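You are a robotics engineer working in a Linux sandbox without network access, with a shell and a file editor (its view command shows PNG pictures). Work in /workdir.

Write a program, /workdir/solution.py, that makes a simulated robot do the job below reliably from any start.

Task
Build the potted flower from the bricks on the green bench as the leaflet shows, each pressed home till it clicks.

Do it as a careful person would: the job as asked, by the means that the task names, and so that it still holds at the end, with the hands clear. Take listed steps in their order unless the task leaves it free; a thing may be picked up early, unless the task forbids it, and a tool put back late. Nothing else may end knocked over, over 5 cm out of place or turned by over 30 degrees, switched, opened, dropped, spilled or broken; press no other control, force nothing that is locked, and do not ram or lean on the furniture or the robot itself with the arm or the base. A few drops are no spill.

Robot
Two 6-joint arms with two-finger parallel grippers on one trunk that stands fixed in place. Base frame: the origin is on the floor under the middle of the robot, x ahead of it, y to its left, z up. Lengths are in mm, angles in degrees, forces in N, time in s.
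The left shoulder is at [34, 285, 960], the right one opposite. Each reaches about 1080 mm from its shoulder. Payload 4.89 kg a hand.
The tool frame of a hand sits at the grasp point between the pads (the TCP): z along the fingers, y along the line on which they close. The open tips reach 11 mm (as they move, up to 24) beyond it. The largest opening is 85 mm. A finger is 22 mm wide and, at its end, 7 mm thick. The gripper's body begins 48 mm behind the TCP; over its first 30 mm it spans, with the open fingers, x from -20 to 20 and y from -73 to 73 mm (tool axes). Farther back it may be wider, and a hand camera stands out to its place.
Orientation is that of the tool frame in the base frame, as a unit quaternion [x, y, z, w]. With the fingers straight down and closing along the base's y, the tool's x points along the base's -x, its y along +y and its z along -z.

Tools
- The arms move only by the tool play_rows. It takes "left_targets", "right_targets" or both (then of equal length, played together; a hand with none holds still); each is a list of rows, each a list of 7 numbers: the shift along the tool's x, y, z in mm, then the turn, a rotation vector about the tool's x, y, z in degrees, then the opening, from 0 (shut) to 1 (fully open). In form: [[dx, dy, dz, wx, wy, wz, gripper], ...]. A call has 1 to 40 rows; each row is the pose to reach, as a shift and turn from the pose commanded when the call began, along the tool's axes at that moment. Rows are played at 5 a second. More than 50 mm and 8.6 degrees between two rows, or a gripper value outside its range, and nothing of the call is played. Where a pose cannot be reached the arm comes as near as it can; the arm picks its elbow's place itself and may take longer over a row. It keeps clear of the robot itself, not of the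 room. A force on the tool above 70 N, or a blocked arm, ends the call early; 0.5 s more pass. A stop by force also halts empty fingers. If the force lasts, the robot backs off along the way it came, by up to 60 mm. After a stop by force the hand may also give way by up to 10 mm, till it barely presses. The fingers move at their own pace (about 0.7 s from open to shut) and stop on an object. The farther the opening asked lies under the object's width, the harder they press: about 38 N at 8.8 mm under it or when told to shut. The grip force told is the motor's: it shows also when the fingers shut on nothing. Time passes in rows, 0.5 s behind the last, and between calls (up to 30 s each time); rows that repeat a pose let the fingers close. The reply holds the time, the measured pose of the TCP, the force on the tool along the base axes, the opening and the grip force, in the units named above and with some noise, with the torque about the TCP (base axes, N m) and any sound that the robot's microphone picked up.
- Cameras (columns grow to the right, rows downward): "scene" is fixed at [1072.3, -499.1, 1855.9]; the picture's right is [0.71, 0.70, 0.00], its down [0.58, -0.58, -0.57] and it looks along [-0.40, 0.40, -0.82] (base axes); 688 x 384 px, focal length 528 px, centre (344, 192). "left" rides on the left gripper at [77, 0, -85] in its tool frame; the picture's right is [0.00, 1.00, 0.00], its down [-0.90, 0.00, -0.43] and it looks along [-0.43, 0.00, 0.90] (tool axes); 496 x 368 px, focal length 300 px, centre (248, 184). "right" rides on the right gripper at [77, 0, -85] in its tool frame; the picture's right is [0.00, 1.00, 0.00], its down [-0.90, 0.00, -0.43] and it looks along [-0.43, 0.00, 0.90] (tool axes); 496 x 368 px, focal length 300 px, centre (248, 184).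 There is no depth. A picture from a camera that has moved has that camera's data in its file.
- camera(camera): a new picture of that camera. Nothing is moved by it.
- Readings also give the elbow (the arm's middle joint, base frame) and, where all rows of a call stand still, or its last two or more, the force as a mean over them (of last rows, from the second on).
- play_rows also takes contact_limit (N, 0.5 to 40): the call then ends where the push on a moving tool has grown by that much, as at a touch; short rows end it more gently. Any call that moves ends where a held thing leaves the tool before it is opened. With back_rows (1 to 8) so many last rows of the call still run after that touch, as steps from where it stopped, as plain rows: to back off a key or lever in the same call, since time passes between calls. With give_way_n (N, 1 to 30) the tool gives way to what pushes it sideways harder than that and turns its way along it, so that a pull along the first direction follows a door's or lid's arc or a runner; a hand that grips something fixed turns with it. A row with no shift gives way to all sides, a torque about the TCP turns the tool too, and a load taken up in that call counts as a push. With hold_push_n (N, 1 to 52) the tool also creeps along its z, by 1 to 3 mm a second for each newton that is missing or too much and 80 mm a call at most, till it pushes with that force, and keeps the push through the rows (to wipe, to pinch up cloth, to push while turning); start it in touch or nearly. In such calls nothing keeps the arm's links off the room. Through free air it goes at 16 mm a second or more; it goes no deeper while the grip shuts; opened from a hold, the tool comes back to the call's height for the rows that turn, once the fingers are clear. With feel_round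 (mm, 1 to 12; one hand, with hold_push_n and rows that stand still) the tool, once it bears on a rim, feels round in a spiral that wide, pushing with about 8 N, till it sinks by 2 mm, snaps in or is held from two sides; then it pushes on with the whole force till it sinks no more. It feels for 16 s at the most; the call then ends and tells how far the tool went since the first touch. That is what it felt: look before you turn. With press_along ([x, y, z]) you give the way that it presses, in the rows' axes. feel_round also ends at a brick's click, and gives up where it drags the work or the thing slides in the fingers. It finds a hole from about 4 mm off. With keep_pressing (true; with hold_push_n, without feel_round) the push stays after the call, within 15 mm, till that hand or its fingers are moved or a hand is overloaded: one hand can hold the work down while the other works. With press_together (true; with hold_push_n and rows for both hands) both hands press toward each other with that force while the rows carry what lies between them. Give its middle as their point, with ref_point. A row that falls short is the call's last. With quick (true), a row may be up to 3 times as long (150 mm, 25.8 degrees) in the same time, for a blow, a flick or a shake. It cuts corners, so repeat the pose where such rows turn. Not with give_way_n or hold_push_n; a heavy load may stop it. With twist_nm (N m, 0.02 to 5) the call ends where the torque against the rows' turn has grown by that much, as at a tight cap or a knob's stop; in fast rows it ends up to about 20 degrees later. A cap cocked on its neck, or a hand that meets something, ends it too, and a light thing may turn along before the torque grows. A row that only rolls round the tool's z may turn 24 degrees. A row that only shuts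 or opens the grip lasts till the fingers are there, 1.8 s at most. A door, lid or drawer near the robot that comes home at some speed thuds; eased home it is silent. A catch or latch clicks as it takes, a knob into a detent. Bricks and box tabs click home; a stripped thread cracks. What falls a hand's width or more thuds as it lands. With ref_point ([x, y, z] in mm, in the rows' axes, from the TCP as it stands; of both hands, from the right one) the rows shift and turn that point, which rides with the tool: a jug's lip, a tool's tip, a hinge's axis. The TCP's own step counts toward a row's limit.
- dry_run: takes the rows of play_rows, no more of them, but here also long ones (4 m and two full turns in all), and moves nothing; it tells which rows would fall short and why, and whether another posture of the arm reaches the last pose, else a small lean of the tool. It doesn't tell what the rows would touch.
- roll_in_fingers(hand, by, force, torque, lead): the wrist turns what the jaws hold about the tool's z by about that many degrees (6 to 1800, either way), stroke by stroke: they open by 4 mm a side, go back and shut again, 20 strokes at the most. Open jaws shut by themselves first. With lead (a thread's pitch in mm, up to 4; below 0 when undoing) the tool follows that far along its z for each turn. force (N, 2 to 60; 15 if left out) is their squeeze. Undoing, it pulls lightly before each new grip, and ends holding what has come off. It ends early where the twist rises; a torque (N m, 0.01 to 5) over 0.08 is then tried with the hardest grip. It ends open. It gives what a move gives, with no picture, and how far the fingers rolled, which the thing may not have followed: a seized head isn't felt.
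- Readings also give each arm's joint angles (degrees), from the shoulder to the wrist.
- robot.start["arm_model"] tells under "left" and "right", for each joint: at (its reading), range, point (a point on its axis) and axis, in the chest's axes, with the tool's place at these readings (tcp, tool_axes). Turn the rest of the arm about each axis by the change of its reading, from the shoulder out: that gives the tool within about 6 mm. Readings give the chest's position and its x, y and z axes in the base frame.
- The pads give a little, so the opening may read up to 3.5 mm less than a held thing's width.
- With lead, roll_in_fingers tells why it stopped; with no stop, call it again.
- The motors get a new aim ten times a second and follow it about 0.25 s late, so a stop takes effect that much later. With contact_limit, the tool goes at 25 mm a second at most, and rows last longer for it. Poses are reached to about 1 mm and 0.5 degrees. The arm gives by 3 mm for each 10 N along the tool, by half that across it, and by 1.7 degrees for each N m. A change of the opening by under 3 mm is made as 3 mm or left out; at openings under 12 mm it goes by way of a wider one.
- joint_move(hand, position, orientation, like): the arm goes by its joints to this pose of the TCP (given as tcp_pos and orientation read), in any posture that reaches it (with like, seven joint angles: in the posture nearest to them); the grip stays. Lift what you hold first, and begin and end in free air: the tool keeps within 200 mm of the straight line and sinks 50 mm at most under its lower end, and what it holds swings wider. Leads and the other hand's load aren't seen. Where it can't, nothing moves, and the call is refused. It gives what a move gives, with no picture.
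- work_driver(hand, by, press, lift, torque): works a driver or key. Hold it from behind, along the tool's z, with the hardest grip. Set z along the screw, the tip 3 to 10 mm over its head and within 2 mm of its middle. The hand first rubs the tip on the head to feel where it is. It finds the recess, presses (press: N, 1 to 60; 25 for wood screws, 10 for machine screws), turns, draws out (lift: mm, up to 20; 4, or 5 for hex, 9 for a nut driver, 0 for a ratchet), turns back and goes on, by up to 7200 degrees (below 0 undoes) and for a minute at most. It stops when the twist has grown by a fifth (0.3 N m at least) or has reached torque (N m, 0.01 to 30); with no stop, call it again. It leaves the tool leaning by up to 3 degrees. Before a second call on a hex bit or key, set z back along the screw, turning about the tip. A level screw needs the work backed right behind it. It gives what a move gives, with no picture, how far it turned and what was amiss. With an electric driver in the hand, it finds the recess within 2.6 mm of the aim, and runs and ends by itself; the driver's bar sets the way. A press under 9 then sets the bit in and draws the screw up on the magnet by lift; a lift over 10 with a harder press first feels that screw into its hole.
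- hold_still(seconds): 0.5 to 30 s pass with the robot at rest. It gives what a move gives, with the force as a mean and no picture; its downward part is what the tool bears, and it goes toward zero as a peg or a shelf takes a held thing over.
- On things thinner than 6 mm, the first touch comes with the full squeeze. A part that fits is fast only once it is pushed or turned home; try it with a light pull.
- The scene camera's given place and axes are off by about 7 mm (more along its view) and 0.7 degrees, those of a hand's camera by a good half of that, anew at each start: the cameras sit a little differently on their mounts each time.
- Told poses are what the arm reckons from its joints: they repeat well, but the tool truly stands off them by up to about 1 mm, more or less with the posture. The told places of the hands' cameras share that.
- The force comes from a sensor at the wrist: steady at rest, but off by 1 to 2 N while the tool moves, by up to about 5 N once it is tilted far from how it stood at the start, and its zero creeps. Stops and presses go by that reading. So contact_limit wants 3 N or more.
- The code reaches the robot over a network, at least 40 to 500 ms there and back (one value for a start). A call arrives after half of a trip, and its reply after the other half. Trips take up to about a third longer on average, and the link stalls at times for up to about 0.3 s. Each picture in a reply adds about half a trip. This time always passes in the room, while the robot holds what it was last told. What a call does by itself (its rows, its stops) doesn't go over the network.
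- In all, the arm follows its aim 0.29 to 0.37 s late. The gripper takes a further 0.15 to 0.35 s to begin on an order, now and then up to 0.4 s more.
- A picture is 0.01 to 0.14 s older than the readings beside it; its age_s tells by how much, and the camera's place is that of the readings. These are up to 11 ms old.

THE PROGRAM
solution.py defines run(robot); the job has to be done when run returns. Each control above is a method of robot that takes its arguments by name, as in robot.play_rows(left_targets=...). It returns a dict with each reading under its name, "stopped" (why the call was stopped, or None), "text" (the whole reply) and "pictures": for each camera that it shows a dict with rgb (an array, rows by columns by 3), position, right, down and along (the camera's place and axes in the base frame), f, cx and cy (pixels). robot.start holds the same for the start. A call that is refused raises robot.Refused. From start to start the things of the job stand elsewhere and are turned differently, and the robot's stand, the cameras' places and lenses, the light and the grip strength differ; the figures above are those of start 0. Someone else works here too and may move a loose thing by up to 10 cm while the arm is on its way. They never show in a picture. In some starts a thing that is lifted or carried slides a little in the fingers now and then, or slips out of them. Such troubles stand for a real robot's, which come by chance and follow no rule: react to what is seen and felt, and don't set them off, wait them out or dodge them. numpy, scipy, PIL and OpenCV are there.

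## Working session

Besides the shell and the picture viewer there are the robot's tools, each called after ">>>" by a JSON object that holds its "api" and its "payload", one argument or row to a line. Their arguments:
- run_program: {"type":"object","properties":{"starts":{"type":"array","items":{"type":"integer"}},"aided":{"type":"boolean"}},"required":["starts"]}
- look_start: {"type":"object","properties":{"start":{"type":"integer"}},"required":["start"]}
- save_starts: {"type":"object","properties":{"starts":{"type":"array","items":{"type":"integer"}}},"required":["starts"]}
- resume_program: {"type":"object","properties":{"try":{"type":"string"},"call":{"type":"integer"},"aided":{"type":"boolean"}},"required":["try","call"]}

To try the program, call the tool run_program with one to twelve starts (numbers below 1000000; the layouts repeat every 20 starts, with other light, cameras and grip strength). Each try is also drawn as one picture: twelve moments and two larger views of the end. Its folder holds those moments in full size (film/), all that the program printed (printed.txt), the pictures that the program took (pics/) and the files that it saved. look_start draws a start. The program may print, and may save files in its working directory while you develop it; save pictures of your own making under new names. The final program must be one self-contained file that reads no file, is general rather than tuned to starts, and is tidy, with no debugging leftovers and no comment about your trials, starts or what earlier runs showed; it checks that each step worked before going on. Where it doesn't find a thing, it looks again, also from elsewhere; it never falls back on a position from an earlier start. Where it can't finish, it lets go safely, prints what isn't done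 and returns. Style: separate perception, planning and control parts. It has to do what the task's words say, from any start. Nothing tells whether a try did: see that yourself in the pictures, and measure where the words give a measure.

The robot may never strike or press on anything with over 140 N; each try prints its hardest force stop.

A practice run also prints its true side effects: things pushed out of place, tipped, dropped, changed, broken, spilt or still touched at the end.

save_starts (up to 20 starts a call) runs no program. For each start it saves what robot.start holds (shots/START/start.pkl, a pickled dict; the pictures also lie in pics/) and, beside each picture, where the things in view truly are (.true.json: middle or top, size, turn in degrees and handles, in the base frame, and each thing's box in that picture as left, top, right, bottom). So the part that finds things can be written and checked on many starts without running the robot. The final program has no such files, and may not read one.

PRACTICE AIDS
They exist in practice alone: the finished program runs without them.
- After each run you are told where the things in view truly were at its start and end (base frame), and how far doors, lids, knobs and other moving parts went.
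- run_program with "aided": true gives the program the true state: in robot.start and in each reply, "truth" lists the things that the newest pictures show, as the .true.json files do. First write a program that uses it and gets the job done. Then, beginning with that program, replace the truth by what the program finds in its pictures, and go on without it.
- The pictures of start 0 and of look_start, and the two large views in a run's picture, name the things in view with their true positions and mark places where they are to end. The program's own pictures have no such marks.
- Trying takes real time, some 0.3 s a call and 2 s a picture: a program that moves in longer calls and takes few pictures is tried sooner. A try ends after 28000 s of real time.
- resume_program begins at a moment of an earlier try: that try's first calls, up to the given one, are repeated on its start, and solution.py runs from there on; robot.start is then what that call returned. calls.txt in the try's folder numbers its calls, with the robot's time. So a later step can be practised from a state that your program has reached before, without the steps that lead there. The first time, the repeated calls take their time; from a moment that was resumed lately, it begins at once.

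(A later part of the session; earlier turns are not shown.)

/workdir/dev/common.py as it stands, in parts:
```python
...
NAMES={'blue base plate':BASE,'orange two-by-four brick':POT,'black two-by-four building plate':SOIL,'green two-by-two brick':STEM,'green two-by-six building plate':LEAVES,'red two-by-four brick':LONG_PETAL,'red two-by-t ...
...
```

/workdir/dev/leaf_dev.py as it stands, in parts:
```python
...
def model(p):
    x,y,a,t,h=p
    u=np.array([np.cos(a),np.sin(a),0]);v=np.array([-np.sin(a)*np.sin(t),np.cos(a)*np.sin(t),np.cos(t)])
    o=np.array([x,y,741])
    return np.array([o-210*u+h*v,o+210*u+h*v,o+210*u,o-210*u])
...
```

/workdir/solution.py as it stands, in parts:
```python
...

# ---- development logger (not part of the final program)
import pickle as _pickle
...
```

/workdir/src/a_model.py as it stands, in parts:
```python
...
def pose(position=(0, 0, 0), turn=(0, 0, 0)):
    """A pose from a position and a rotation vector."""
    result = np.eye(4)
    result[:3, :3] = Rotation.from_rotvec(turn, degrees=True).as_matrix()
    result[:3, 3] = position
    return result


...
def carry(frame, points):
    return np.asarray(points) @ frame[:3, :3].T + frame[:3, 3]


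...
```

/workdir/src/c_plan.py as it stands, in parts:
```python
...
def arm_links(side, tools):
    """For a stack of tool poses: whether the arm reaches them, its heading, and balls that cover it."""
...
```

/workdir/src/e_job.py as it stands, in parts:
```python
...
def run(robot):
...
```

```bash
cd /workdir; for s in 0 2 7 19; do echo == $s; cat runs/009_start$s/printed.txt | cut -c1-220; ls runs/009_start$s; done; du -sh runs; df -h . | tail -1
```

```text
== 0
Not finished: the right arm fell short of its goal. Still to be set in: orange 2x4 brick (step 2), orange 2x4 brick (step 2), orange 2x4 brick (step 3), orange 2x4 brick (step 3), black 2x4 plate (step 4), black 2x4 plat
calls.pkl
calls.txt
film
film.png
pics
printed.txt
solution.py
== 2
Moving the black 2x4 plate to where it is easier to take. right (15, 0, 0) [779. 218. 743.] [498. 169. 766.]
Moving the white 2x2 tile to where it is easier to take. right (25, 0, 0) [908. 129. 743.] [844. -23. 767.]
Moving the red 2x4 brick to where it is easier to take. right (15, 0, 0) [888.  68. 750.] [468.  48. 764.]
Trying again: the right arm was stopped: stopped in row 15 (right hand): the held thing left the tool; the commanded pose is now the measured one.
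The red 2x4 brick has slipped out of the fingers. [622.  53. 818.]
Moving the orange 2x4 brick to where it is easier to take. left (-30, 0, 0) [949. 220. 754.] [486. 289. 782.]
Trying again: there is no clear way to the next place.
Moving the red 2x4 brick to where it is easier to take. right (0, 0, 0) [692.  57. 750.] [465.  45. 764.]
Trying again: the red 2x4 brick is not where it was.
Moving the red 2x4 brick to where it is easier to take. right (0, 0, 0) [692.  57. 750.] [465.  45. 764.]
Trying again: the red 2x4 brick is not where it was.
Moving the orange 2x4 brick to where it is easier to take. left (-30, 0, 0) [950. 215. 754.] [486. 289. 782.]
Trying again: the left arm was stopped: stopped in row 6 (left hand): the held thing left the tool; the commanded pose is now the measured one.
The orange 2x4 brick has slipped out of the fingers. [858. 230. 812.]
   try 0 first 4.7 end [0.1 0.4 1.2] held [ 0.7  0.1 30.3]
Step 2: the orange 2x4 brick is pressed home. True 0.97 0.83
Moving the green 2x2 brick to where it is easier to take. right (55, 0, 0) [974. 136. 750.] [704. -70. 763.]
Trying again: the fingers did not reach the bench beside the green 2x2 brick.
Moving the green 2x2 brick to where it is easier to take. right (55, 0, 0) [975. 136. 750.] [704. -70. 763.]
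Trying again: the fingers did not reach the bench beside the green 2x2 brick.
Moving the green 2x2 brick to where it is easier to take. right (55, 0, 0) [974. 136. 750.] [704. -70. 763.]
Trying again: the fingers did not reach the bench beside the green 2x2 brick.
Moving the green 2x2 brick to where it is easier to take. right (55, 0, 0) [974. 135. 750.] [704. -70. 763.]
Trying again: the fingers did not reach the bench beside the green 2x2 brick.
Trying again: there is no clear way to the next place.
   try 0 first 3.3 end [0.2 0.4 0.1] held [ 0.2  0.1 24.7]
Step 2: the orange 2x4 brick is pressed home. True 0.98 1.00
Moving the red 2x4 brick to where it is easier to take. right (0, 0, 0) [691.  59. 750.] [780.  60. 764.]
Trying again: the red 2x4 brick is not where it was.
Trying again: there is no clear way to the next place.
Moving the green 2x2 brick to where it is easier to take. right (55, 0, 0) [974. 135. 750.] [786.  74. 763.]
Trying again: the fingers did not reach the bench beside the green 2x2 brick.
Moving the green 2x2 brick to where it is easier to take. right (55, 0, 0) [974. 136. 750.] [786.  74. 763.]
Trying again: the fingers did not reach the bench beside the green 2x2 brick.
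Moving the green 2x2 brick to where it is easier to take. right (55, 0, 0) [974. 136. 750.] [786.  74. 763.]
Trying again: the fingers did not reach the bench beside the green 2x2 brick.
Trying again: there is no clear way to the next place.
Trying again: there is no clear way to the next place.
Trying again: there is no clear way to the next place.
Trying again: there is no clear way to the next place.
Trying again: there is no clear way to the next place.
Not finished: the orange 2x4 brick of step 3 could not be set in. Still to be set in: orange 2x4 brick (step 3), orange 2x4 brick (step 3), black 2x4 plate (step 4), black 2x4 plate (step 4), green 2x2 brick (step 5), gr
calls.pkl
calls.txt
film
film.png
pics
printed.txt
solution.py
== 7
Moving the red 2x2 brick to where it is easier to take. right (25, 0, 0) [915.  90. 748.] [814.  23. 767.]
Moving the red 2x4 brick to where it is easier to take. right (-15, 0, 0) [ 957. -115.  748.] [ 880. -122.  768.]
   try 0 first 3.4 end [-0.1 -0.3  0.3] held [-0.  -0.1 29.7]
Step 2: the orange 2x4 brick is pressed home. True 0.94 0.83
   try 0 first 3.1 end [ 0.3 -0.4 -0.3] held [ 0.4  0.1 24.5]
Step 2: the orange 2x4 brick is pressed home. True 0.90 1.00
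Moving the yellow 2x2 brick to where it is easier to take. right (-30, 0, 0) [296. 104. 753.] [312. 110. 765.]
Trying again: the right arm fell short of its goal.
Moving the yellow 2x2 brick to where it is easier to take. right (-30, 0, 0) [298. 108. 753.] [312. 110. 765.]
Trying again: the yellow 2x2 brick is not where it was.
   try 0 first 3.9 end [ 0.5 -0.4  0.8] held [ 0.1 -0.  30. ]
Step 3: the orange 2x4 brick is pressed home. True 0.90 0.83
   try 0 first 2.9 end [ 0.4  0.2 -0. ] held [-0.7  0.  25.6]
Step 3: the orange 2x4 brick is pressed home. True 0.91 1.00
   try 0 first 3.0 end [ 0.   0.3 -2.8] held [-0.7  0.  20.9]
Step 4: the black 2x4 plate is pressed home. True 0.79 1.00
   try 0 first 2.9 end [-0.  -0.2 -2.3] held [-0.7  0.  20.3]
Step 4: the black 2x4 plate is pressed home. True 0.82 1.00
   try 0 first 3.3 end [-0.5  0.   0.5] held [ 0.3  0.1 29.9]
Step 5: the green 2x2 brick is pressed home. True 0.91 1.00
   try 0 first 3.1 end [ 0.4 -0.1  0.5] held [-0.1  0.1 24.3]
Step 6: the green 2x6 plate is pressed home. True 0.92 0.88
Trying again: there is no clear way to the next place.
   try 0 first 3.4 end [ 0.5 -0.2  0.5] held [ 0.3 -0.1 30. ]
Step 7: the green 2x2 brick is pressed home. True 0.83 1.00
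   try 0 first 4.6 end [ 0.6 -0.2  0.7] held [ 0.3  0.  30. ]
Step 8: the red 2x4 brick is pressed home. True 0.94 0.75
   try 0 first 3.1 end [0.5 0.  0.1] held [-0.   0.1 30. ]
Step 9: the yellow 2x2 brick is pressed home. True 0.93 0.75
   try 0 first 2.5 end [ 0.1 -0.2  0.2] held [ 0.1 -0.  29.9]
Step 9: the red 2x2 brick is pressed home. True 0.88 1.00
   try 0 first 1.4 end [ 0.1  0.2 -1. ] held [-1.2  0.1 31.2]
Step 9: the red 2x2 brick is pressed home. True 0.95 1.00
   try 0 first 5.3 end [ 0.5 -0.5  4.8] FAILED
   try 1 first 3.6 end [1.  0.1 0.3] held [-0.  -0.  30.2]
Step 10: the red 2x4 brick is pressed home. True 0.82 1.00
   try 0 first 3.6 end [-0.5  0.2  0.1] held [ 0.3  0.1 24.2]
Step 11: the white 2x2 tile is pressed home. True 0.83 1.00
The potted flower is built.
calls.pkl
calls.txt
film
film.png
pics
printed.txt
solution.py
== 19
Moving the white 2x2 tile to where it is easier to take. right (15, 0, 0) [833. 155. 743.] [785. -27. 766.]
Moving the red 2x4 brick to where it is easier to take. right (-15, 0, 0) [880.  47. 749.] [566.  41. 769.]
Moving the orange 2x4 brick to where it is easier to take. left (25, -12, 0) [927. 317. 749.] [546. 253. 762.]
Trying again: the fingers did not close on the orange 2x4 brick.
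Moving the orange 2x4 brick to where it is easier to take. left (25, -12, 0) [929. 319. 749.] [558. 249. 762.]
Trying again: the fingers did not close on the orange 2x4 brick.
Moving the orange 2x4 brick to where it is easier to take. left (25, -12, 0) [929. 319. 749.] [546. 253. 762.]
Trying again: the fingers did not close on the orange 2x4 brick.
Moving the orange 2x4 brick to where it is easier to take. left (25, -12, 0) [932. 321. 749.] [558. 249. 762.]
Trying again: the fingers did not close on the orange 2x4 brick.
Moving the orange 2x4 brick to where it is easier to take. left (25, -12, 0) [934. 322. 749.] [558. 249. 762.]
Trying again: the fingers did not close on the orange 2x4 brick.
   try 0 first 2.7 end [ 0.   0.3 -0.6] held [-0.8 -0.2 29.7]
Step 2: the orange 2x4 brick is pressed home. True 0.96 0.83
Moving the orange 2x4 brick to where it is easier to take. left (-30, -12, 0) [935. 321. 749.] [553. 248. 762.]
Trying again: the orange 2x4 brick is not where it was.
   try 0 first 3.1 end [-0.2 -0.6 -0.5] held [-0.4 -0.2 26.4]
Step 2: the orange 2x4 brick is pressed home. True 0.99 1.00
   try 0 first 3.4 end [ 0.  -0.4  0.5] held [ 0.  -0.2 30. ]
Step 3: the orange 2x4 brick is pressed home. True 0.93 0.83
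Trying again: no orange 2x4 brick can be taken.
Trying again: no orange 2x4 brick can be taken.
Trying again: no orange 2x4 brick can be taken.
Trying again: no orange 2x4 brick can be taken.
Trying again: no orange 2x4 brick can be taken.
Trying again: no orange 2x4 brick can be taken.
Trying again: no orange 2x4 brick can be taken.
Trying again: no orange 2x4 brick can be taken.
Trying again: no orange 2x4 brick can be taken.
Trying again: no orange 2x4 brick can be taken.
Not finished: the orange 2x4 brick of step 3 could not be set in. Still to be set in: orange 2x4 brick (step 3), black 2x4 plate (step 4), black 2x4 plate (step 4), green 2x2 brick (step 5), green 2x6 plate (step 6), gre
calls.pkl
calls.txt
film
film.png
pics
printed.txt
solution.py
752M	runs
/dev/vda        252G  2.2G   79G   3% /
```

```bash
cd /workdir; cat > dev/log.py <<'EOF'
import sys,pickle,glob,numpy as np
from scipy.spatial.transform import Rotation as R
np.set_printoptions(suppress=True,precision=1,linewidth=200)
def load(run):
    return pickle.load(open(glob.glob(f'/workdir/runs/{run}*/calls.pkl')[0] if not run.startswith('/') else run,'rb'))
def yt(q):
    M=R.from_quat(q).as_matrix(); return round(np.degrees(np.arctan2(M[1,1],M[0,1]))-90),round(np.degrees(np.arctan2(M[2,0],-M[2,2])))
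def line(i,c):
    n,kw,r=c
    if 'refused' in r: return f'{i} {n} REFUSED {r["refused"][:200]}'
    if n=='camera': return f'{i} camera {kw["camera"]}'
    side='left' if 'left_targets' in kw or kw.get('hand')=='left' else 'right'
    rows=kw.get(side+'_targets',[[0]*7])
    o={k:v for k,v in kw.items() if 'targets' not in k}
    if side+'_tcp_pos' not in r: return f'{i} {n} {r.get("text")[:300]}'
    return f"{i} t{r['time_s']:.0f} {n[:4]} {side[0]} n{len(rows)} g{rows[-1][6]*85:.0f} {o or ''} p{np.array(r[side+'_tcp_pos'])} {yt(r[side+'_orientation'])} F{np.array(r[side+'_contact_force'])} w{r[side+'_width']} {r.get('heard') or ''} {(r['stopped'] or '')[:70]}"
if __name__=='__main__':
    L=load(sys.argv[1]); a=int(sys.argv[2]) if len(sys.argv)>2 else 0; b=int(sys.argv[3]) if len(sys.argv)>3 else 10**6
    for i,c in enumerate(L['calls']):
        if a<=i<b: print(line(i,c))
EOF
python3 dev/log.py 009_start0 30; python3 - <<'EOF'
import sys; sys.path.insert(0,'/workdir/dev')
from log import *
L=load('009_start0')
for c in L['calls'][36:40]:
    if c[0]=='play_rows': print(c[2]['text'][:900]); print()
EOF
```

```text
30 camera right
31 t97 play r n14 g85  p[ 724.8  -74.  1019.2] (58, 0) F[-0.7  0.3 -0.7] w85.1  
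32 camera right
33 t106 play r n27 g85  p[ 279.2 -558.5 1251.5] (-30, 0) F[-0.5  0.4 -0.8] w85.1  
34 camera scene
35 t112 play r n24 g85  p[ 500.2  -75.6 1019.6] (8, 0) F[-0.6  0.2 -0.2] w85.1  
36 camera right
37 t118 play r n17 g85  p[ 276.4  205.7 1020.5] (-6, 0) F[-0.2  0.1 -0.8] w85.1  
38 t119 play r n7 g85  p[ 276.5  205.6 1020.4] (-6, 0) F[-0.1  0.1  0. ] w85.1  
39 t121 hold r n1 g0 {'seconds': 1.0} p[ 276.5  205.6 1020.5] (-6, 0) F[-0.1  0.1 -0.4] w85.1  
40 t122 play r n30 g85  p[ 276.5  205.6 1020.5] (-6, 0) F[-0.6  0.1 -0.2] w85.1  
41 t128 play r n23 g85  p[ 279.3 -559.9 1251.3] (-30, 0) F[-1.1  0.8  0.3] w85.1  
time_s: 118.2
left_tcp_pos: [280.7, 560.6, 1250.0]
left_orientation: [-0.258, 0.966, 0.0, -0.001]
left_contact_force: [0.2, -0.2, 0.7]
left_torque: [0.03, 0.03, 0.01]
left_width: 85.1
left_grip_force: 0.1
left_joint angles: [-63.2, -32.2, 0.0, 96.1, 63.8, 90.0, -33.3]
left_elbow: [-35.9, 215.0, 1320.1]
right_tcp_pos: [276.4, 205.7, 1020.5]
right_orientation: [0.054, 0.999, 0.001, 0.0]
right_contact_force: [-0.2, 0.1, -0.8]
right_torque: [-0.01, -0.03, -0.01]
right_width: 85.1
right_grip_force: 0.1
right_joint angles: [59.2, 23.0, 0.0, 80.1, 103.3, 90.0, 65.4]
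right_elbow: [139.2, -273.8, 1351.1]
right hand out of reach, approached as far as the arm can: row 12 (row 12: the arm would meet the other arm; short by 29.0 mm and 1.0 degrees)
right joints allow a turn about the tool's z of: [110.0, -240.0]
chest position: [-0.2, 0.1, 960.0]
chest axes: [[1.0, 0.0001, 0.0], [-0.0001, 1.0, 0.0], 

time_s: 119.3
left_tcp_pos: [281.1, 560.3, 1250.0]
left_orientation: [-0.257, 0.966, 0.0, -0.001]
left_contact_force: [0.0, -0.2, 0.9]
left_torque: [0.02, -0.01, 0.0]
left_width: 85.1
left_grip_force: 0.1
left_joint angles: [-63.1, -32.2, 0.0, 96.1, 63.8, 90.0, -33.3]
left_elbow: [-35.9, 215.0, 1320.1]
right_tcp_pos: [276.5, 205.6, 1020.4]
right_orientation: [0.054, 0.999, 0.002, 0.0]
right_contact_force: [-0.1, 0.1, 0.0]
right_torque: [-0.02, -0.01, 0.01]
right_width: 85.1
right_grip_force: 0.1
right_joint angles: [59.2, 23.0, 0.0, 80.2, 103.3, 89.9, 65.4]
right_elbow: [139.2, -273.8, 1351.1]
right hand out of reach, approached as far as the arm can: row 1 (row 1: the arm would meet the other arm; short by 15.0 mm and 1.0 degrees)
right joints allow a turn about the tool's z of: [110.0, -240.0]
chest position: [-0.1, 0.0, 960.0]
chest axes: [[1.0, 0.0, 0.0], [0.0, 1.0, 0.0], [0.0, 0.0, 
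```

```bash
cd /workdir; python3 - <<'EOF'
import sys,re; sys.path.insert(0,'/workdir/dev')
from log import *
for run in ('009_start0','009_start2','009_start7','009_start19'):
    L=load(run); print(run,len(L['calls']))
    for i,c in enumerate(L['calls']):
        t=c[2].get('text','')
        for l in t.split('\n'):
            if 'out of reach' in l or 'short' in l: print(line(i,c)); print('    ',l[:230])
EOF
python3 - <<'EOF'
import pickle,json
s=pickle.load(open('/workdir/shots/0/start.pkl','rb'))
print(s.keys()); print(json.dumps(s['arm_model'])[:2500]); print(s['text'][-1500:])
EOF
```

```text
009_start0 42
37 t118 play r n17 g85  p[ 276.4  205.7 1020.5] (-6, 0) F[-0.2  0.1 -0.8] w85.1  
     right hand out of reach, approached as far as the arm can: row 12 (row 12: the arm would meet the other arm; short by 29.0 mm and 1.0 degrees)
38 t119 play r n7 g85  p[ 276.5  205.6 1020.4] (-6, 0) F[-0.1  0.1  0. ] w85.1  
     right hand out of reach, approached as far as the arm can: row 1 (row 1: the arm would meet the other arm; short by 15.0 mm and 1.0 degrees)
40 t122 play r n30 g85  p[ 276.5  205.6 1020.5] (-6, 0) F[-0.6  0.1 -0.2] w85.1  
     right hand out of reach, approached as far as the arm can: row 1 (row 1: the arm would meet the other arm; short by 19.0 mm and 0.0 degrees)
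009_start2 668
009_start7 844
195 t592 play r n26 g44  p[ 303.    47.  1019.6] (-15, -23) F[ 1.3 -0.5  0.4] w44.3  
     right hand out of reach, approached as far as the arm can: row 14 (row 14: the arm would meet the other arm; short by 11.0 mm and 5.0 degrees)
196 t593 play r n9 g44  p[ 303.1   47.  1018.3] (-15, -23) F[ 1.2 -1.   0.7] w44.3  
     right hand out of reach, approached as far as the arm can: row 1 (row 1: the arm would meet the other arm; short by 16.0 mm and 2.0 degrees)
232 t708 play r n19 g44  p[ 338.5  109.3 1020.6] (-46, -26) F[ 1.5 -1.2  0.5] w43.7  
     right hand out of reach, approached as far as the arm can: row 10 (row 10: the arm would meet the other arm; short by 30.0 mm and 2.0 degrees)
236 t716 play r n15 g85  p[290.1 115.1 832.9] (-46, -30) F[ 0.9 -1.4  0.3] w85.2  
     right hand out of reach, approached as far as the arm can: row 1 (row 1: the arm would meet the other arm; short by 7.0 mm and 0.0 degrees)
009_start19 295
dict_keys(['stopped', 'text', 'time_s', 'left_tcp_pos', 'left_orientation', 'left_contact_force', 'left_torque', 'left_width', 'left_grip_force', 'left_joint angles', 'left_elbow', 'right_tcp_pos', 'right_orientation', 'right_contact_force', 'right_torque', 'right_width', 'right_grip_force', 'right_joint angles', 'right_elbow', 'chest position', 'chest axes', 'pictures', 'arm_model'])
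{"left": {"at": [11.07, 3.49, 0.0, 103.19, 106.69, 89.99, 11.03], "range": [[-170.0, 170.0], [-95.0, 112.0], [0.0, 0.0], [2.0, 164.0], [-66.0, 273.0], [-170.0, 170.0], [-175.0, 175.0]], "point": [[60.0, 420.0, 0.0], [33.5, 284.6, 0.0], [33.5, 284.6, 0.0], [84.1, 408.2, 424.2], [452.6, 336.1, 311.7], [428.2, 211.4, 311.7], [526.3, 192.2, 211.7]], "axis": [[0.0, 0.0, -1.0], [0.192, 0.9814, 0.0], [0.0, 0.0, 0.0], [0.192, 0.9814, 0.0], [-0.192, -0.9814, 0.0], [0.9814, -0.192, 0.0], [0.0, 0.0001, 1.0]], "slides": [false, false, false, false, false, false, false], "tcp": [526.3, 192.2, 69.6], "tool_axes": [[-1.0, 0.0007, 0.0], [0.0007, 1.0, -0.0001], [0.0, -0.0001, -1.0]]}, "right": {"at": [0.23, 8.95, 0.0, 98.39, 107.33, 90.0, 0.23], "range": [[-170.0, 170.0], [-95.0, 112.0], [0.0, 0.0], [2.0, 164.0], [-66.0, 273.0], [-170.0, 170.0], [-175.0, 175.0]], "point": [[60.0, -420.0, 0.0], [59.5, -282.0, 0.0], [59.5, -282.0, 0.0], [126.1, -412.7, 419.8], [500.3, -411.3, 303.0], [499.8, -284.3, 303.0], [599.8, -283.9, 202.9]], "axis": [[0.0, 0.0, 1.0], [-0.004, 1.0, 0.0], [0.0, 0.0, 0.0], [-0.004, 1.0, 0.0], [0.004, -1.0, 0.0], [-1.0, -0.004, 0.0002], [-0.0002, 0.0, -1.0]], "slides": [false, false, false, false, false, false, false], "tcp": [599.7, -283.9, 60.9], "tool_axes": [[-1.0, 0.0, 0.0002], [0.0, 1.0, 0.0], [-0.0002, 0.0, -1.0]]}}
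time_s: 0.0
left_tcp_pos: [526.4, 192.2, 1029.4]
left_orientation: [0.0, 1.0, 0.0, 0.0]
left_contact_force: [0.0, 0.0, 0.0]
left_torque: [0.0, 0.0, 0.0]
left_width: 85.1
left_grip_force: 0.1
left_joint angles: [11.1, 3.5, 0.0, 103.2, 106.7, 90.0, 11.0]
left_elbow: [84.2, 408.0, 1383.9]
right_tcp_pos: [599.5, -283.8, 1020.9]
right_orientation: [0.0, 1.0, 0.0, 0.0]
right_contact_force: [0.0, 0.0, 0.0]
right_torque: [0.0, 0.0, 0.0]
right_width: 85.1
right_grip_force: 0.0
right_joint angles: [0.2, 9.0, 0.0, 98.4, 107.3, 90.0, 0.2]
right_elbow: [126.1, -412.8, 1380.1]
chest position: [-0.1, 0.0, 960.0]
chest axes: [[1.0, 0.0, 0.0], [0.0, 1.0, 0.0], [0.0, 0.0, 1.0]]
```

View /workdir/runs/009_start2/film.png

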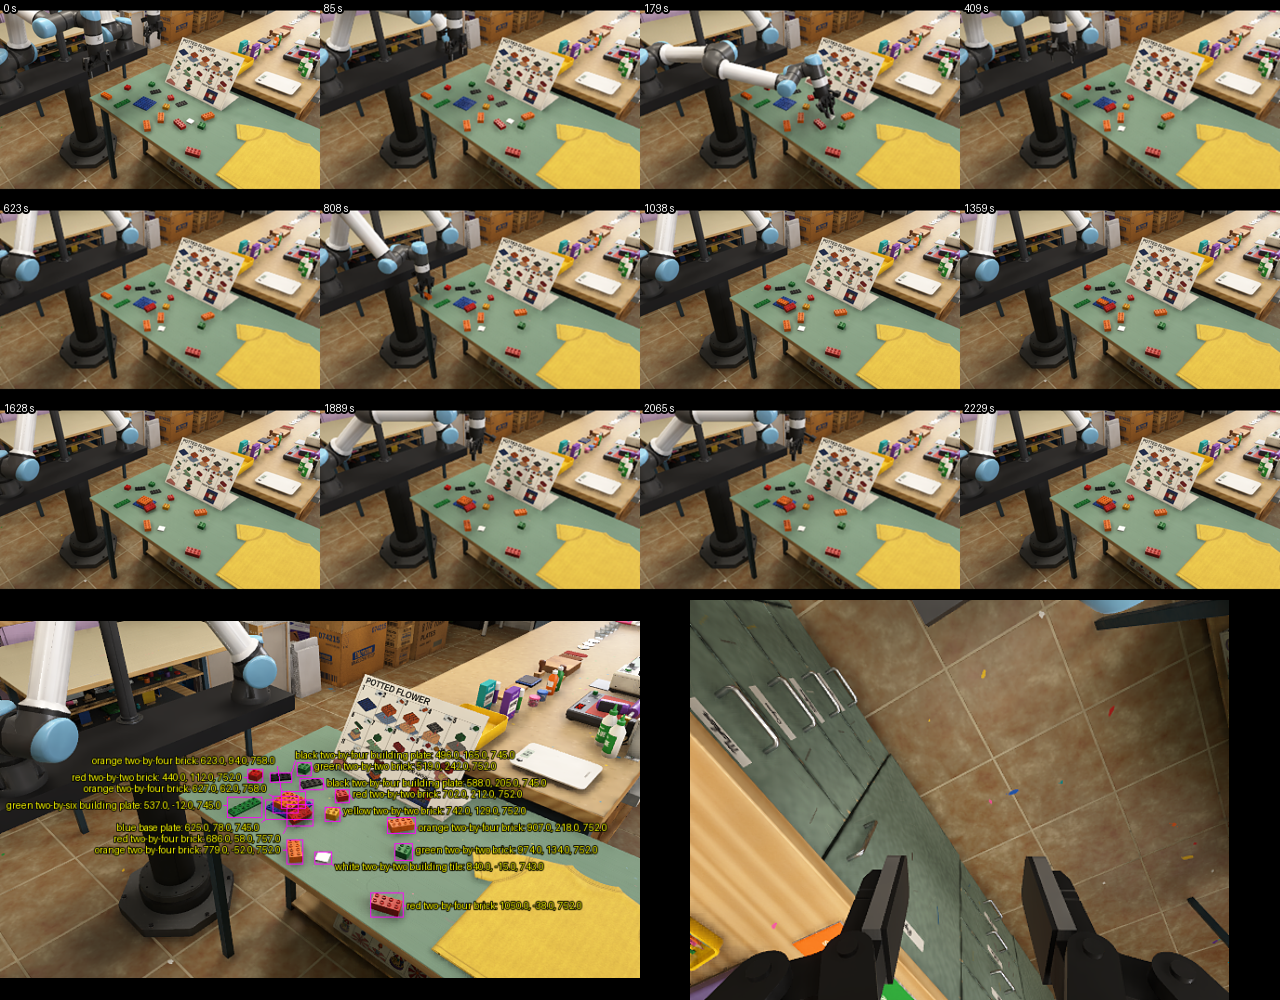

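```bash
cd /workdir; cat dev/mont.py; python3 - <<'EOF'
import cv2,glob,numpy as np
ims=[cv2.resize(cv2.imread(glob.glob(f'/workdir/shots/{s}/pics/*scene.png')[0]),(344,192),interpolation=cv2.INTER_AREA) for s in range(20)]
for i,im in enumerate(ims): cv2.putText(im,str(i),(5,18),0,0.6,(0,255,255),2)
cv2.imwrite('/tmp/m.png',np.vstack([np.hstack(ims[i:i+4]) for i in range(0,20,4)]))
EOF
```

```text
import sys,cv2,numpy as np,glob
def mont(fs,cols,out,scale=1):
    ims=[cv2.imread(f) if isinstance(f,str) else f for f in fs]
    ims=[cv2.resize(i,None,fx=scale,fy=scale,interpolation=cv2.INTER_CUBIC if scale>1 else cv2.INTER_AREA) for i in ims]
    H=max(i.shape[0] for i in ims);W=max(i.shape[1] for i in ims)
    ims=[np.pad(i,((0,H-i.shape[0]),(0,W-i.shape[1]),(0,0))) for i in ims]
    for i,f in zip(ims,fs):
        if isinstance(f,str): cv2.putText(i,f.split('/')[-1][:-4],(3,14),0,0.45,(0,255,255),1)
    while len(ims)%cols: ims.append(np.zeros_like(ims[0]))
    cv2.imwrite(out,np.vstack([np.hstack(ims[i:i+cols]) for i in range(0,len(ims),cols)]))
if __name__=='__main__':
    mont(sys.argv[3:],int(sys.argv[1]),'/tmp/m.png',float(sys.argv[2]))
```

View /tmp/m.png

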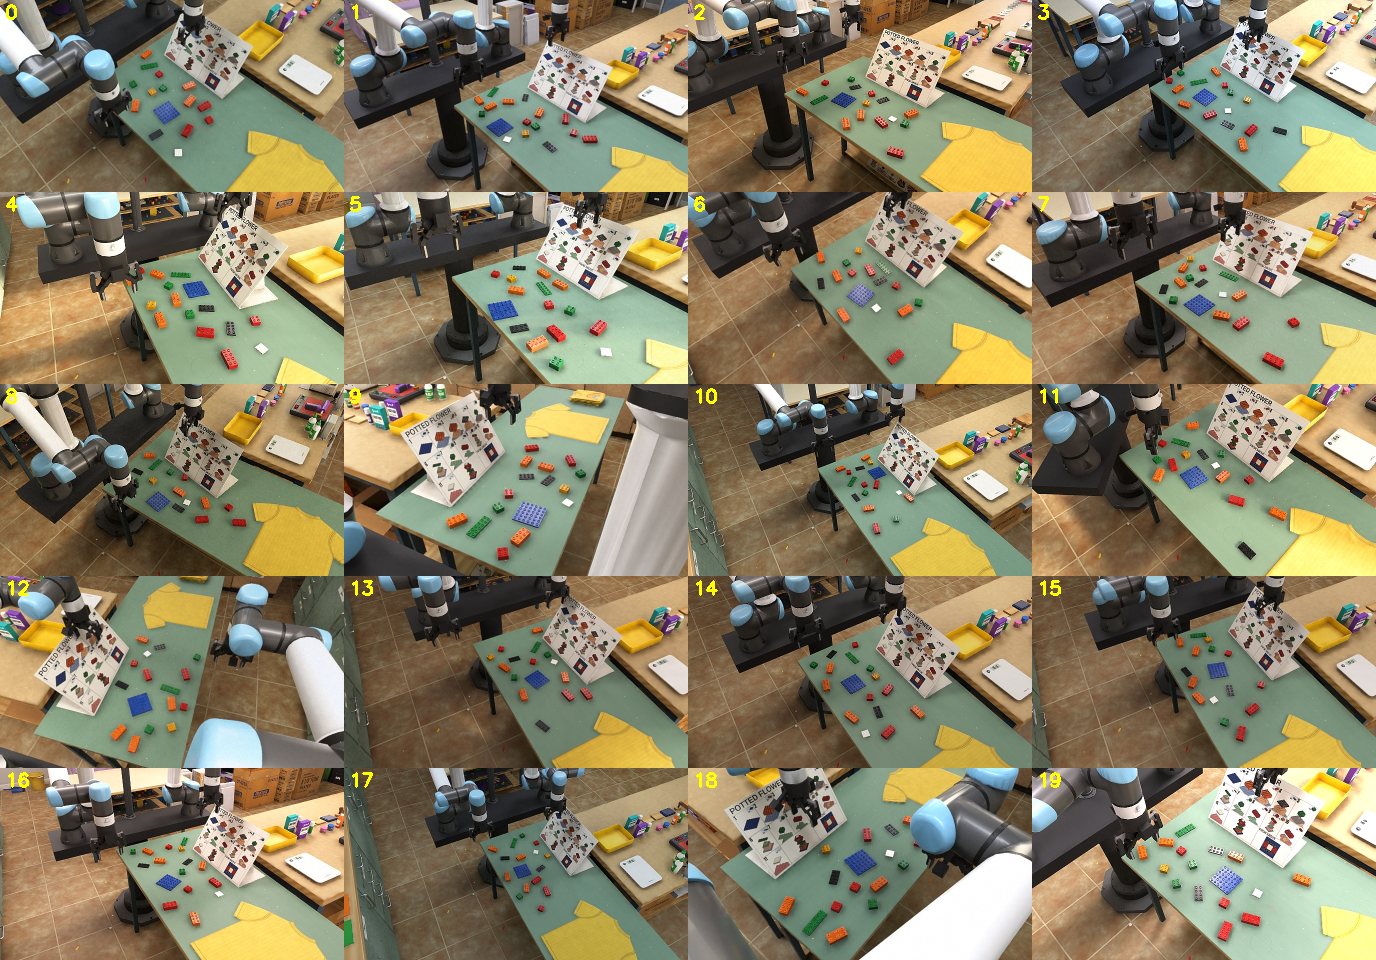

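```bash
cd /workdir; for s in 0 2 7 19; do ls -la --time-style=full-iso runs/009_start$s | awk '{print $7,$9}' | tr '\n' ' '; echo; ls runs/009_start$s/pics | wc -l; done; head -5 runs/009_start7/calls.txt; python3 - <<'EOF'
import sys,re; sys.path.insert(0,'/workdir/dev')
from log import *
L=load('009_start2')
k=[i for i,c in enumerate(L['calls']) if c[0]=='play_rows' and 'right_targets' in c[1] and abs(yt(c[2]['right_orientation'])[1]-55)<2]
print(k)
for i in range(k[0],k[0]+9): print(line(i,L['calls'][i]))
L=load('009_start19')
k=[i for i,c in enumerate(L['calls']) if c[0]=='play_rows' and 'left_targets' in c[1] and abs(yt(c[2]['left_orientation'])[1]-25)<2]
for i in range(k[0],k[0]+10): print(line(i,L['calls'][i]))
EOF
```

```text
  21:21:58.860890332 . 21:19:54.536885089 .. 21:21:50.420889976 calls.pkl 00:00:00.000000000 calls.txt 21:21:58.840890332 film 00:00:00.000000000 film.png 21:21:36.895590557 pics 21:21:44.744889737 printed.txt 21:19:53.823745965 solution.py 
36
  22:35:45.385077036 . 21:19:54.536885089 .. 22:33:43.477071894 calls.pkl 00:00:00.000000000 calls.txt 22:35:45.333077034 film 00:00:00.000000000 film.png 22:29:23.748677365 pics 22:33:22.433071006 printed.txt 21:19:54.541025558 solution.py 
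514
  22:26:39.013053991 . 21:19:54.536885089 .. 22:24:19.769048118 calls.pkl 00:00:00.000000000 calls.txt 22:26:38.721053978 film 00:00:00.000000000 film.png 22:24:08.932440741 pics 22:24:09.341047678 printed.txt 21:19:54.481032755 solution.py 
554
  21:42:45.016942893 . 21:19:54.536885089 .. 21:42:12.868941537 calls.pkl 00:00:00.000000000 calls.txt 21:42:44.968942891 film 00:00:00.000000000 film.png 21:41:53.236221811 pics 21:42:06.364941263 printed.txt 21:19:52.993609781 solution.py 
154
1 2.2 s play_rows
2 5.8 s play_rows
3 8.9 s play_rows
4 13.2 s play_rows
5 13.5 s camera
[316, 318, 319, 321, 322, 359, 361, 362, 363, 365, 366, 402, 404, 405, 407, 408, 443, 445, 446, 448, 449, 568, 569, 571, 572, 574, 575, 612, 614, 615, 617, 618, 653, 655, 656, 658, 659, 661]
316 t957 play r n29 g44  p[957.5 132.4 818.7] (-168, 55) F[ 0.9 -3.3  1.4] w43.5  
317 camera right
318 t989 play r n5 g44  p[957.  130.7 787.3] (-168, 55) F[ 0.9 -3.1  1.1] w43.5  
319 t992 play r n12 g44 {'contact_limit': 5.0} p[960.  131.9 771.2] (-168, 56) F[ 0.5 -3.6  0.8] w43.5  
320 t994 hold r n1 g0 {'seconds': 1.0} p[960.1 132.1 771.5] (-168, 56) F[ 0.6 -3.1  0.7] w43.5  
321 t996 play r n5 g44  p[958.5 131.  785.7] (-168, 55) F[ 1.  -2.6  0.8] w43.5  
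322 t997 play r n3 g44  p[959.8 132.3 801.2] (-168, 56) F[ 0.7 -3.1  1. ] w43.5  
323 t1004 play r n28 g85  p[ 799.9   -0.2 1019.9] (-240, 0) F[-0.4 -0.3 -0.2] w84.7  
324 camera right
68 t244 play l n36 g85  p[926.9 310.9 816.6] (-84, 25) F[-0.6 -0.5  0.8] w85.2  
69 camera left
70 t247 play l n5 g85  p[929.6 309.3 786.1] (-85, 25) F[-0.6 -0.4  1.4] w85.2  
71 t251 play l n14 g85 {'contact_limit': 5.0} p[929.3 309.1 754.7] (-85, 25) F[-1.  -1.2  3. ] w85.2  stopped in row 14 (left hand): the force on the tool changed by as muc
72 t252 play l n3 g85  p[928.8 309.5 761.6] (-85, 25) F[-0.4 -0.6  0.5] w85.2  
73 t254 play l n3 g85  p[928.8 309.7 761.4] (-85, 25) F[-0.5 -0.9  0.6] w85.2  
74 t257 play l n3 g0  p[929.2 309.3 761.8] (-85, 25) F[-0.4 -0.6  1. ] w67.6  
75 t259 play l n3 g85  p[929.2 309.3 761.8] (-85, 25) F[-0.4 -0.8  0.8] w85.2  
76 t261 hold r n1 g0 {'seconds': 1.0} p[ 282.4 -560.3 1251.5] (-30, 0) F[ 0.  -0.3  0.7] w85.2  
77 t262 play l n5 g85  p[929.4 309.4 791.9] (-85, 25) F[-0.4 -0.4  0.8] w85.2  
```

```bash
cd /workdir; python3 - <<'EOF'
import sys,re; sys.path.insert(0,'/workdir/dev')
from log import *
L=load('009_start2')
for i in (316,318,319,320,321):
    c=L['calls'][i]
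    print([l for l in c[2]['text'].split('\n') if not l.startswith(('left','chest'))]); 
print(np.array(L['calls'][319][1]['right_targets']))
for i in (362,363,405,446,572,615,656): print(line(i,L['calls'][i]),L['calls'][i][2]['right_joint angles'])
EOF
cat > dev/replay.py <<'EOF'
"""replay(run, source=None): runs a solution against a logged run as long as the calls agree."""
import sys,pickle,glob,time,numpy as np
sys.path.insert(0,'/workdir/dev')
from log import load,line
class Diverged(BaseException): pass
class Fake:
    class Refused(Exception): pass
    def __init__(s,L,stop=None): s.start=L['start']; s.calls=L['calls']; s.i=0; s.stop=stop
    def __getattr__(s,n):
        def g(**kw):
            if s.i>=len(s.calls) or s.i==s.stop: raise Diverged(f'end at {s.i}')
            name,k,r=s.calls[s.i]
            if name!=n or set(k)!=set(kw): raise Diverged(f'call {s.i}: {n} {list(kw)} vs {name} {list(k)}')
            for key in k:
                if 'targets' in key and np.abs(np.array(k[key][-1])-kw[key][-1]).max()>3: raise Diverged(f'call {s.i}: {kw[key][-1]} vs {k[key][-1]}')
            s.i+=1
            if 'refused' in r: raise s.Refused(r['refused'])
            return r
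        return g
def module(run,source=None):
    path=source or glob.glob(f'/workdir/runs/{run}*/solution.py')[0]
    code=open(path).read().split('# ---- development logger')[0]
    import types; m=types.ModuleType('sol'); sys.modules['sol']=m; exec(compile(code,path,'exec'),m.__dict__); return m
EOF
```

```text
['time_s: 956.9', 'right_tcp_pos: [957.5, 132.4, 818.7]', 'right_orientation: [0.882, 0.096, 0.46, -0.046]', 'right_contact_force: [0.9, -3.3, 1.4]', 'right_mean force: [1.24, -2.92, 1.34]', 'right_torque: [0.27, 0.2, 0.36]', 'right_width: 43.5', 'right_grip_force: 0.1', 'right_joint angles: [27.2, 86.4, 0.0, 19.8, 160.3, 102.4, -171.6]', 'right_elbow: [434.1, -219.9, 985.9]', "right joints allow a turn about the tool's z of: [340.0, 0.0]"]
['time_s: 988.9', 'right_tcp_pos: [957.0, 130.7, 787.3]', 'right_orientation: [0.884, 0.089, 0.457, -0.048]', 'right_contact_force: [0.9, -3.1, 1.1]', 'right_mean force: [0.66, -3.1, 1.21]', 'right_torque: [0.28, 0.17, 0.35]', 'right_width: 43.5', 'right_grip_force: 0.0', 'right_joint angles: [27.1, 89.8, 0.0, 17.2, 160.7, 102.4, -170.8]', 'right_elbow: [434.9, -220.1, 961.0]', "right joints allow a turn about the tool's z of: [340.0, 0.0]"]
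['time_s: 992.1', 'right_tcp_pos: [960.0, 131.9, 771.2]', 'right_orientation: [0.879, 0.089, 0.466, -0.047]', 'right_contact_force: [0.5, -3.6, 0.8]', 'right_torque: [0.32, 0.11, 0.39]', 'right_width: 43.5', 'right_grip_force: 0.1', 'right_joint angles: [27.1, 95.2, 0.0, 9.1, 159.1, 102.8, -171.1]', 'right_elbow: [432.9, -221.0, 920.9]', "right joints allow a turn about the tool's z of: [340.0, 0.0]", 'the right forearm leant on something, up to 51 N', 'hardest press of base, trunk or arm so far: 51 N']
['time_s: 993.8', 'right_tcp_pos: [960.1, 132.1, 771.5]', 'right_orientation: [0.879, 0.089, 0.466, -0.047]', 'right_contact_force: [0.6, -3.1, 0.7]', 'right_mean force: [0.73, -3.26, 0.69]', 'right_torque: [0.28, 0.09, 0.33]', 'right_width: 43.5', 'right_grip_force: 0.1', 'right_joint angles: [27.1, 95.2, 0.0, 9.2, 159.2, 102.8, -171.1]', 'right_elbow: [432.8, -221.2, 922.1]', 'the right forearm leant on something, up to 51 N', 'hardest press of base, trunk or arm so far: 51 N']
['time_s: 995.6', 'right_tcp_pos: [958.5, 131.0, 785.7]', 'right_orientation: [0.882, 0.089, 0.46, -0.047]', 'right_contact_force: [1.0, -2.6, 0.8]', 'right_mean force: [0.88, -2.77, 0.68]', 'right_torque: [0.23, 0.15, 0.28]', 'right_width: 43.5', 'right_grip_force: 0.0', 'right_joint angles: [27.1, 90.8, 0.0, 15.7, 160.6, 102.6, -170.9]', 'right_elbow: [434.8, -220.0, 954.0]', "right joints allow a turn about the tool's z of: [340.0, 0.0]", 'the right forearm leant on something, up to 51 N', 'hardest press of base, trunk or arm so far: 51 N']
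[[ -1.2  -0.    0.8  -0.1   0.   -0.2   0.5]
 [ -3.5  -0.    2.5  -0.1   0.   -0.2   0.5]
 [ -5.8  -0.    4.2  -0.1   0.1  -0.2   0.5]
 [ -8.2  -0.    5.9  -0.1   0.1  -0.2   0.5]
 [-10.5  -0.    7.6  -0.1   0.1  -0.2   0.5]
 [-12.9  -0.    9.3  -0.1   0.1  -0.2   0.5]
 [-15.2  -0.   11.   -0.1   0.1  -0.2   0.5]
 [-17.5  -0.   12.7  -0.1   0.2  -0.2   0.5]
 [-19.9  -0.   14.4  -0.1   0.2  -0.2   0.5]
 [-22.2  -0.   16.1  -0.1   0.2  -0.2   0.5]
 [-24.5  -0.   17.8  -0.1   0.2  -0.2   0.5]
 [-25.7  -0.   18.7  -0.1   0.3  -0.2   0.5]]
362 t1152 play r n3 g44  p[957.2 130.5 787.1] (-168, 55) F[ 1.1 -2.8  1.8] w43.5   [27.1, 89.9, 0.0, 17.3, 161.2, 102.5, -170.9]
363 t1156 play r n12 g44 {'contact_limit': 5.0} p[959.  131.3 769.8] (-168, 56) F[ 1.2 -2.9  1.4] w43.5   [27.1, 94.5, 0.0, 10.8, 159.7, 102.6, -170.9]
405 t1314 play r n12 g44 {'contact_limit': 5.0} p[959.1 132.4 771.2] (-168, 56) F[ 0.8 -2.9  1.4] w44.5   [27.1, 94.4, 0.0, 10.9, 160.3, 102.3, -171.1]
446 t1469 play r n12 g44 {'contact_limit': 5.0} p[959.4 131.2 769.9] (-168, 56) F[ 1.2 -2.8  1.3] w44.1   [27.1, 94.6, 0.0, 10.5, 159.8, 102.7, -170.9]
572 t1871 play r n12 g44 {'contact_limit': 5.0} p[958.9 131.8 770.4] (-168, 56) F[ 1.4 -3.   1.5] w44.1   [27.1, 94.4, 0.0, 10.9, 160.1, 102.6, -170.9]
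615 t2043 play r n12 g44 {'contact_limit': 5.0} p[959.2 131.7 770.5] (-169, 56) F[ 0.9 -3.2  1.1] w44.5   [27.2, 94.6, 0.0, 10.4, 159.8, 103.0, -171.1]
656 t2201 play r n12 g44 {'contact_limit': 5.0} p[959.2 131.9 770.2] (-168, 56) F[ 1.4 -3.5  1.3] w44.5   [27.1, 94.6, 0.0, 10.6, 160.0, 102.5, -171.0]
```

```bash
cd /workdir/dev; cat > t_fk.py <<'EOF'
from common import *
from log import *
def fk(model,q):
    T=np.eye(4); pts=[]
    for p,a,q0,qq in zip(model['point'],model['axis'],model['at'],q):
        pts.append(carry(T,p)+(0,0,960))
        T=T@pose(p)@pose(turn=np.array(a)*(qq-q0))@pose(-np.array(p))
    return np.array(pts+[carry(T,model['tcp'])+(0,0,960)])
if __name__=='__main__':
  L=load('009_start2')
  for i in (318,319,363,656):
    r=L['calls'][i][2]; print(fk(L['start']['arm_model']['right'],r['right_joint angles'])[3:].round())
    T=pose(r['right_tcp_pos']); T[:3,:3]=Rotation.from_quat(r['right_orientation']).as_matrix()
    ok,az,c,rad=arm_links('right',T[None]); print(ok,az,c[0][[15,26,31,35]].round())
  for t in L['calls'][317][2]['truth']+L['calls'][324][2]['truth']:
    if t['name'] in NAMES: print(t['name'],t['centre'],t['yaw'])
EOF
python3 t_fk.py; grep -h "leant\|hardest" -r ../runs/*/printed.txt | head; python3 - <<'EOF'
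import sys,re,glob; sys.path.insert(0,'/workdir/dev')
from log import *
for f in sorted(glob.glob('/workdir/runs/*/calls.pkl')):
    L=load(f)
    if not isinstance(L,dict) or 'calls' not in L: continue
    for i,c in enumerate(L['calls']):
        for l in c[2].get('text','').split('\n'):
            if 'leant' in l: print(f[14:28],i,l,c[2].get('right_joint angles'),c[2].get('right_tcp_pos'))
EOF
```

```text
[[ 435. -220.  961.]
 [ 769.  -49.  847.]
 [ 711.   64.  847.]
 [ 844.  107.  870.]
 [ 957.  131.  787.]]
[ True] [27.] [[ 439. -227.  962.]
 [ 773.  -58.  847.]
 [ 711.   64.  847.]
 [ 764.   90.  927.]]
[[ 434. -221.  921.]
 [ 772.  -48.  825.]
 [ 714.   65.  825.]
 [ 846.  108.  850.]
 [ 961.  132.  770.]]
[ True] [27.] [[ 438. -227.  929.]
 [ 774.  -55.  825.]
 [ 712.   66.  825.]
 [ 764.   92.  907.]]
[[ 434. -221.  927.]
 [ 771.  -49.  823.]
 [ 713.   64.  823.]
 [ 845.  108.  848.]
 [ 960.  132.  767.]]
[ True] [27.] [[ 438. -227.  933.]
 [ 774.  -56.  825.]
 [ 712.   65.  825.]
 [ 763.   91.  906.]]
[[ 434. -221.  926.]
 [ 771.  -49.  823.]
 [ 713.   65.  823.]
 [ 845.  108.  849.]
 [ 960.  132.  769.]]
[ True] [27.] [[ 438. -228.  933.]
 [ 774.  -57.  824.]
 [ 712.   64.  824.]
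 [ 763.   91.  906.]]
blue base plate [628.0, 77.0, 745.0] -82.0
orange two-by-four brick [907.0, 218.0, 752.0] 57.0
orange two-by-four brick [630.0, 62.0, 758.0] -172.0
orange two-by-four brick [786.0, 39.0, 752.0] -49.0
orange two-by-four brick [779.0, -55.0, 752.0] -38.0
black two-by-four building plate [496.0, 165.0, 745.0] -127.0
black two-by-four building plate [588.0, 205.0, 745.0] -114.0
green two-by-two brick [519.0, 242.0, 752.0] -75.0
green two-by-six building plate [537.0, -12.0, 745.0] -93.0
green two-by-two brick [974.0, 134.0, 752.0] 12.0
red two-by-four brick [690.0, 58.0, 757.0] -96.0
yellow two-by-two brick [742.0, 129.0, 752.0] 111.0
red two-by-two brick [440.0, 112.0, 752.0] -73.0
red two-by-two brick [702.0, 212.0, 752.0] -30.0
red two-by-four brick [1050.0, -38.0, 752.0] -159.0
white two-by-two building tile [840.0, -15.0, 743.0] 27.0
blue base plate [626.0, 77.0, 745.0] -83.0
orange two-by-four brick [907.0, 218.0, 752.0] 57.0
orange two-by-four brick [628.0, 61.0, 758.0] -173.0
orange two-by-four brick [786.0, 39.0, 752.0] -49.0
orange two-by-four brick [779.0, -55.0, 752.0] -38.0
black two-by-four building plate [496.0, 165.0, 745.0] -127.0
black two-by-four building plate [588.0, 205.0, 745.0] -114.0
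green two-by-two brick [519.0, 242.0, 752.0] -75.0
green two-by-six building plate [537.0, -12.0, 745.0] -93.0
green two-by-two brick [974.0, 134.0, 752.0] 12.0
red two-by-four brick [688.0, 57.0, 757.0] -97.0
yellow two-by-two brick [742.0, 129.0, 752.0] 111.0
red two-by-two brick [440.0, 112.0, 752.0] -73.0
red two-by-two brick [702.0, 212.0, 752.0] -30.0
red two-by-four brick [1050.0, -38.0, 752.0] -159.0
white two-by-two building tile [840.0, -15.0, 743.0] 27.0
the right forearm leant on something, up to 22 N
the right forearm leant on something, up to 132 N
hardest press of base, trunk or arm so far: 83 N
the right forearm leant on something, up to 65 N
hardest press of base, trunk or arm so far: 83 N
the right forearm leant on something, up to 72 N
hardest press of base, trunk or arm so far: 83 N
the right forearm leant on something, up to 73 N
hardest press of base, trunk or arm so far: 83 N
the right forearm leant on something, up to 46 N
009_start2/cal 319 the right forearm leant on something, up to 51 N [27.1, 95.2, 0.0, 9.1, 159.1, 102.8, -171.1] [960.0, 131.9, 771.2]
009_start2/cal 320 the right forearm leant on something, up to 51 N [27.1, 95.2, 0.0, 9.2, 159.2, 102.8, -171.1] [960.1, 132.1, 771.5]
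009_start2/cal 321 the right forearm leant on something, up to 51 N [27.1, 90.8, 0.0, 15.7, 160.6, 102.6, -170.9] [958.5, 131.0, 785.7]
009_start2/cal 363 the right forearm leant on something, up to 32 N [27.1, 94.5, 0.0, 10.8, 159.7, 102.6, -170.9] [959.0, 131.3, 769.8]
009_start2/cal 364 the right forearm leant on something, up to 33 N [27.1, 94.5, 0.0, 10.8, 159.8, 102.6, -170.9] [959.1, 131.5, 770.0]
009_start2/cal 365 the right forearm leant on something, up to 32 N [27.2, 90.4, 0.0, 16.2, 160.5, 102.7, -170.9] [957.3, 131.4, 785.5]
009_start2/cal 405 the right forearm leant on something, up to 37 N [27.1, 94.4, 0.0, 10.9, 160.3, 102.3, -171.1] [959.1, 132.4, 771.2]
009_start2/cal 406 the right forearm leant on something, up to 38 N [27.1, 94.4, 0.0, 10.9, 160.3, 102.3, -171.1] [959.2, 132.5, 771.2]
009_start2/cal 407 the right forearm leant on something, up to 37 N [27.1, 90.3, 0.0, 16.7, 161.2, 102.5, -171.3] [957.1, 131.2, 785.3]
009_start2/cal 446 the right forearm leant on something, up to 33 N [27.1, 94.6, 0.0, 10.5, 159.8, 102.7, -170.9] [959.4, 131.2, 769.9]
009_start2/cal 447 the right forearm leant on something, up to 34 N [27.1, 94.6, 0.0, 10.5, 159.9, 102.7, -170.9] [959.4, 131.2, 770.0]
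009_start2/cal 448 the right forearm leant on something, up to 35 N [27.2, 90.7, 0.0, 15.9, 160.4, 103.0, -171.1] [957.7, 131.1, 785.1]
009_start2/cal 572 the right forearm leant on something, up to 25 N [27.1, 94.4, 0.0, 10.9, 160.1, 102.6, -170.9] [958.9, 131.8, 770.4]
009_start2/cal 573 the right forearm leant on something, up to 25 N [27.1, 94.4, 0.0, 10.9, 160.1, 102.6, -170.9] [959.0, 131.9, 770.6]
009_start2/cal 574 the right forearm leant on something, up to 25 N [27.1, 90.3, 0.0, 16.6, 160.8, 102.4, -170.8] [957.8, 130.5, 785.2]
009_start2/cal 615 the right forearm leant on something, up to 24 N [27.2, 94.6, 0.0, 10.4, 159.8, 103.0, -171.1] [959.2, 131.7, 770.5]
009_start2/cal 616 the right forearm leant on something, up to 23 N [27.2, 94.6, 0.0, 10.4, 159.8, 103.0, -171.1] [959.2, 131.7, 770.5]
009_start2/cal 617 the right forearm leant on something, up to 25 N [27.2, 90.7, 0.0, 15.7, 160.3, 103.0, -171.1] [958.1, 131.2, 785.7]
009_start2/cal 656 the right forearm leant on something, up to 47 N [27.1, 94.6, 0.0, 10.6, 160.0, 102.5, -171.0] [959.2, 131.9, 770.2]
009_start2/cal 657 the right forearm leant on something, up to 47 N [27.1, 94.6, 0.0, 10.6, 160.0, 102.5, -171.0] [959.2, 131.9, 770.2]
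009_start2/cal 658 the right forearm leant on something, up to 47 N [27.1, 90.5, 0.0, 16.3, 160.7, 102.5, -171.0] [958.1, 130.8, 785.8]
```

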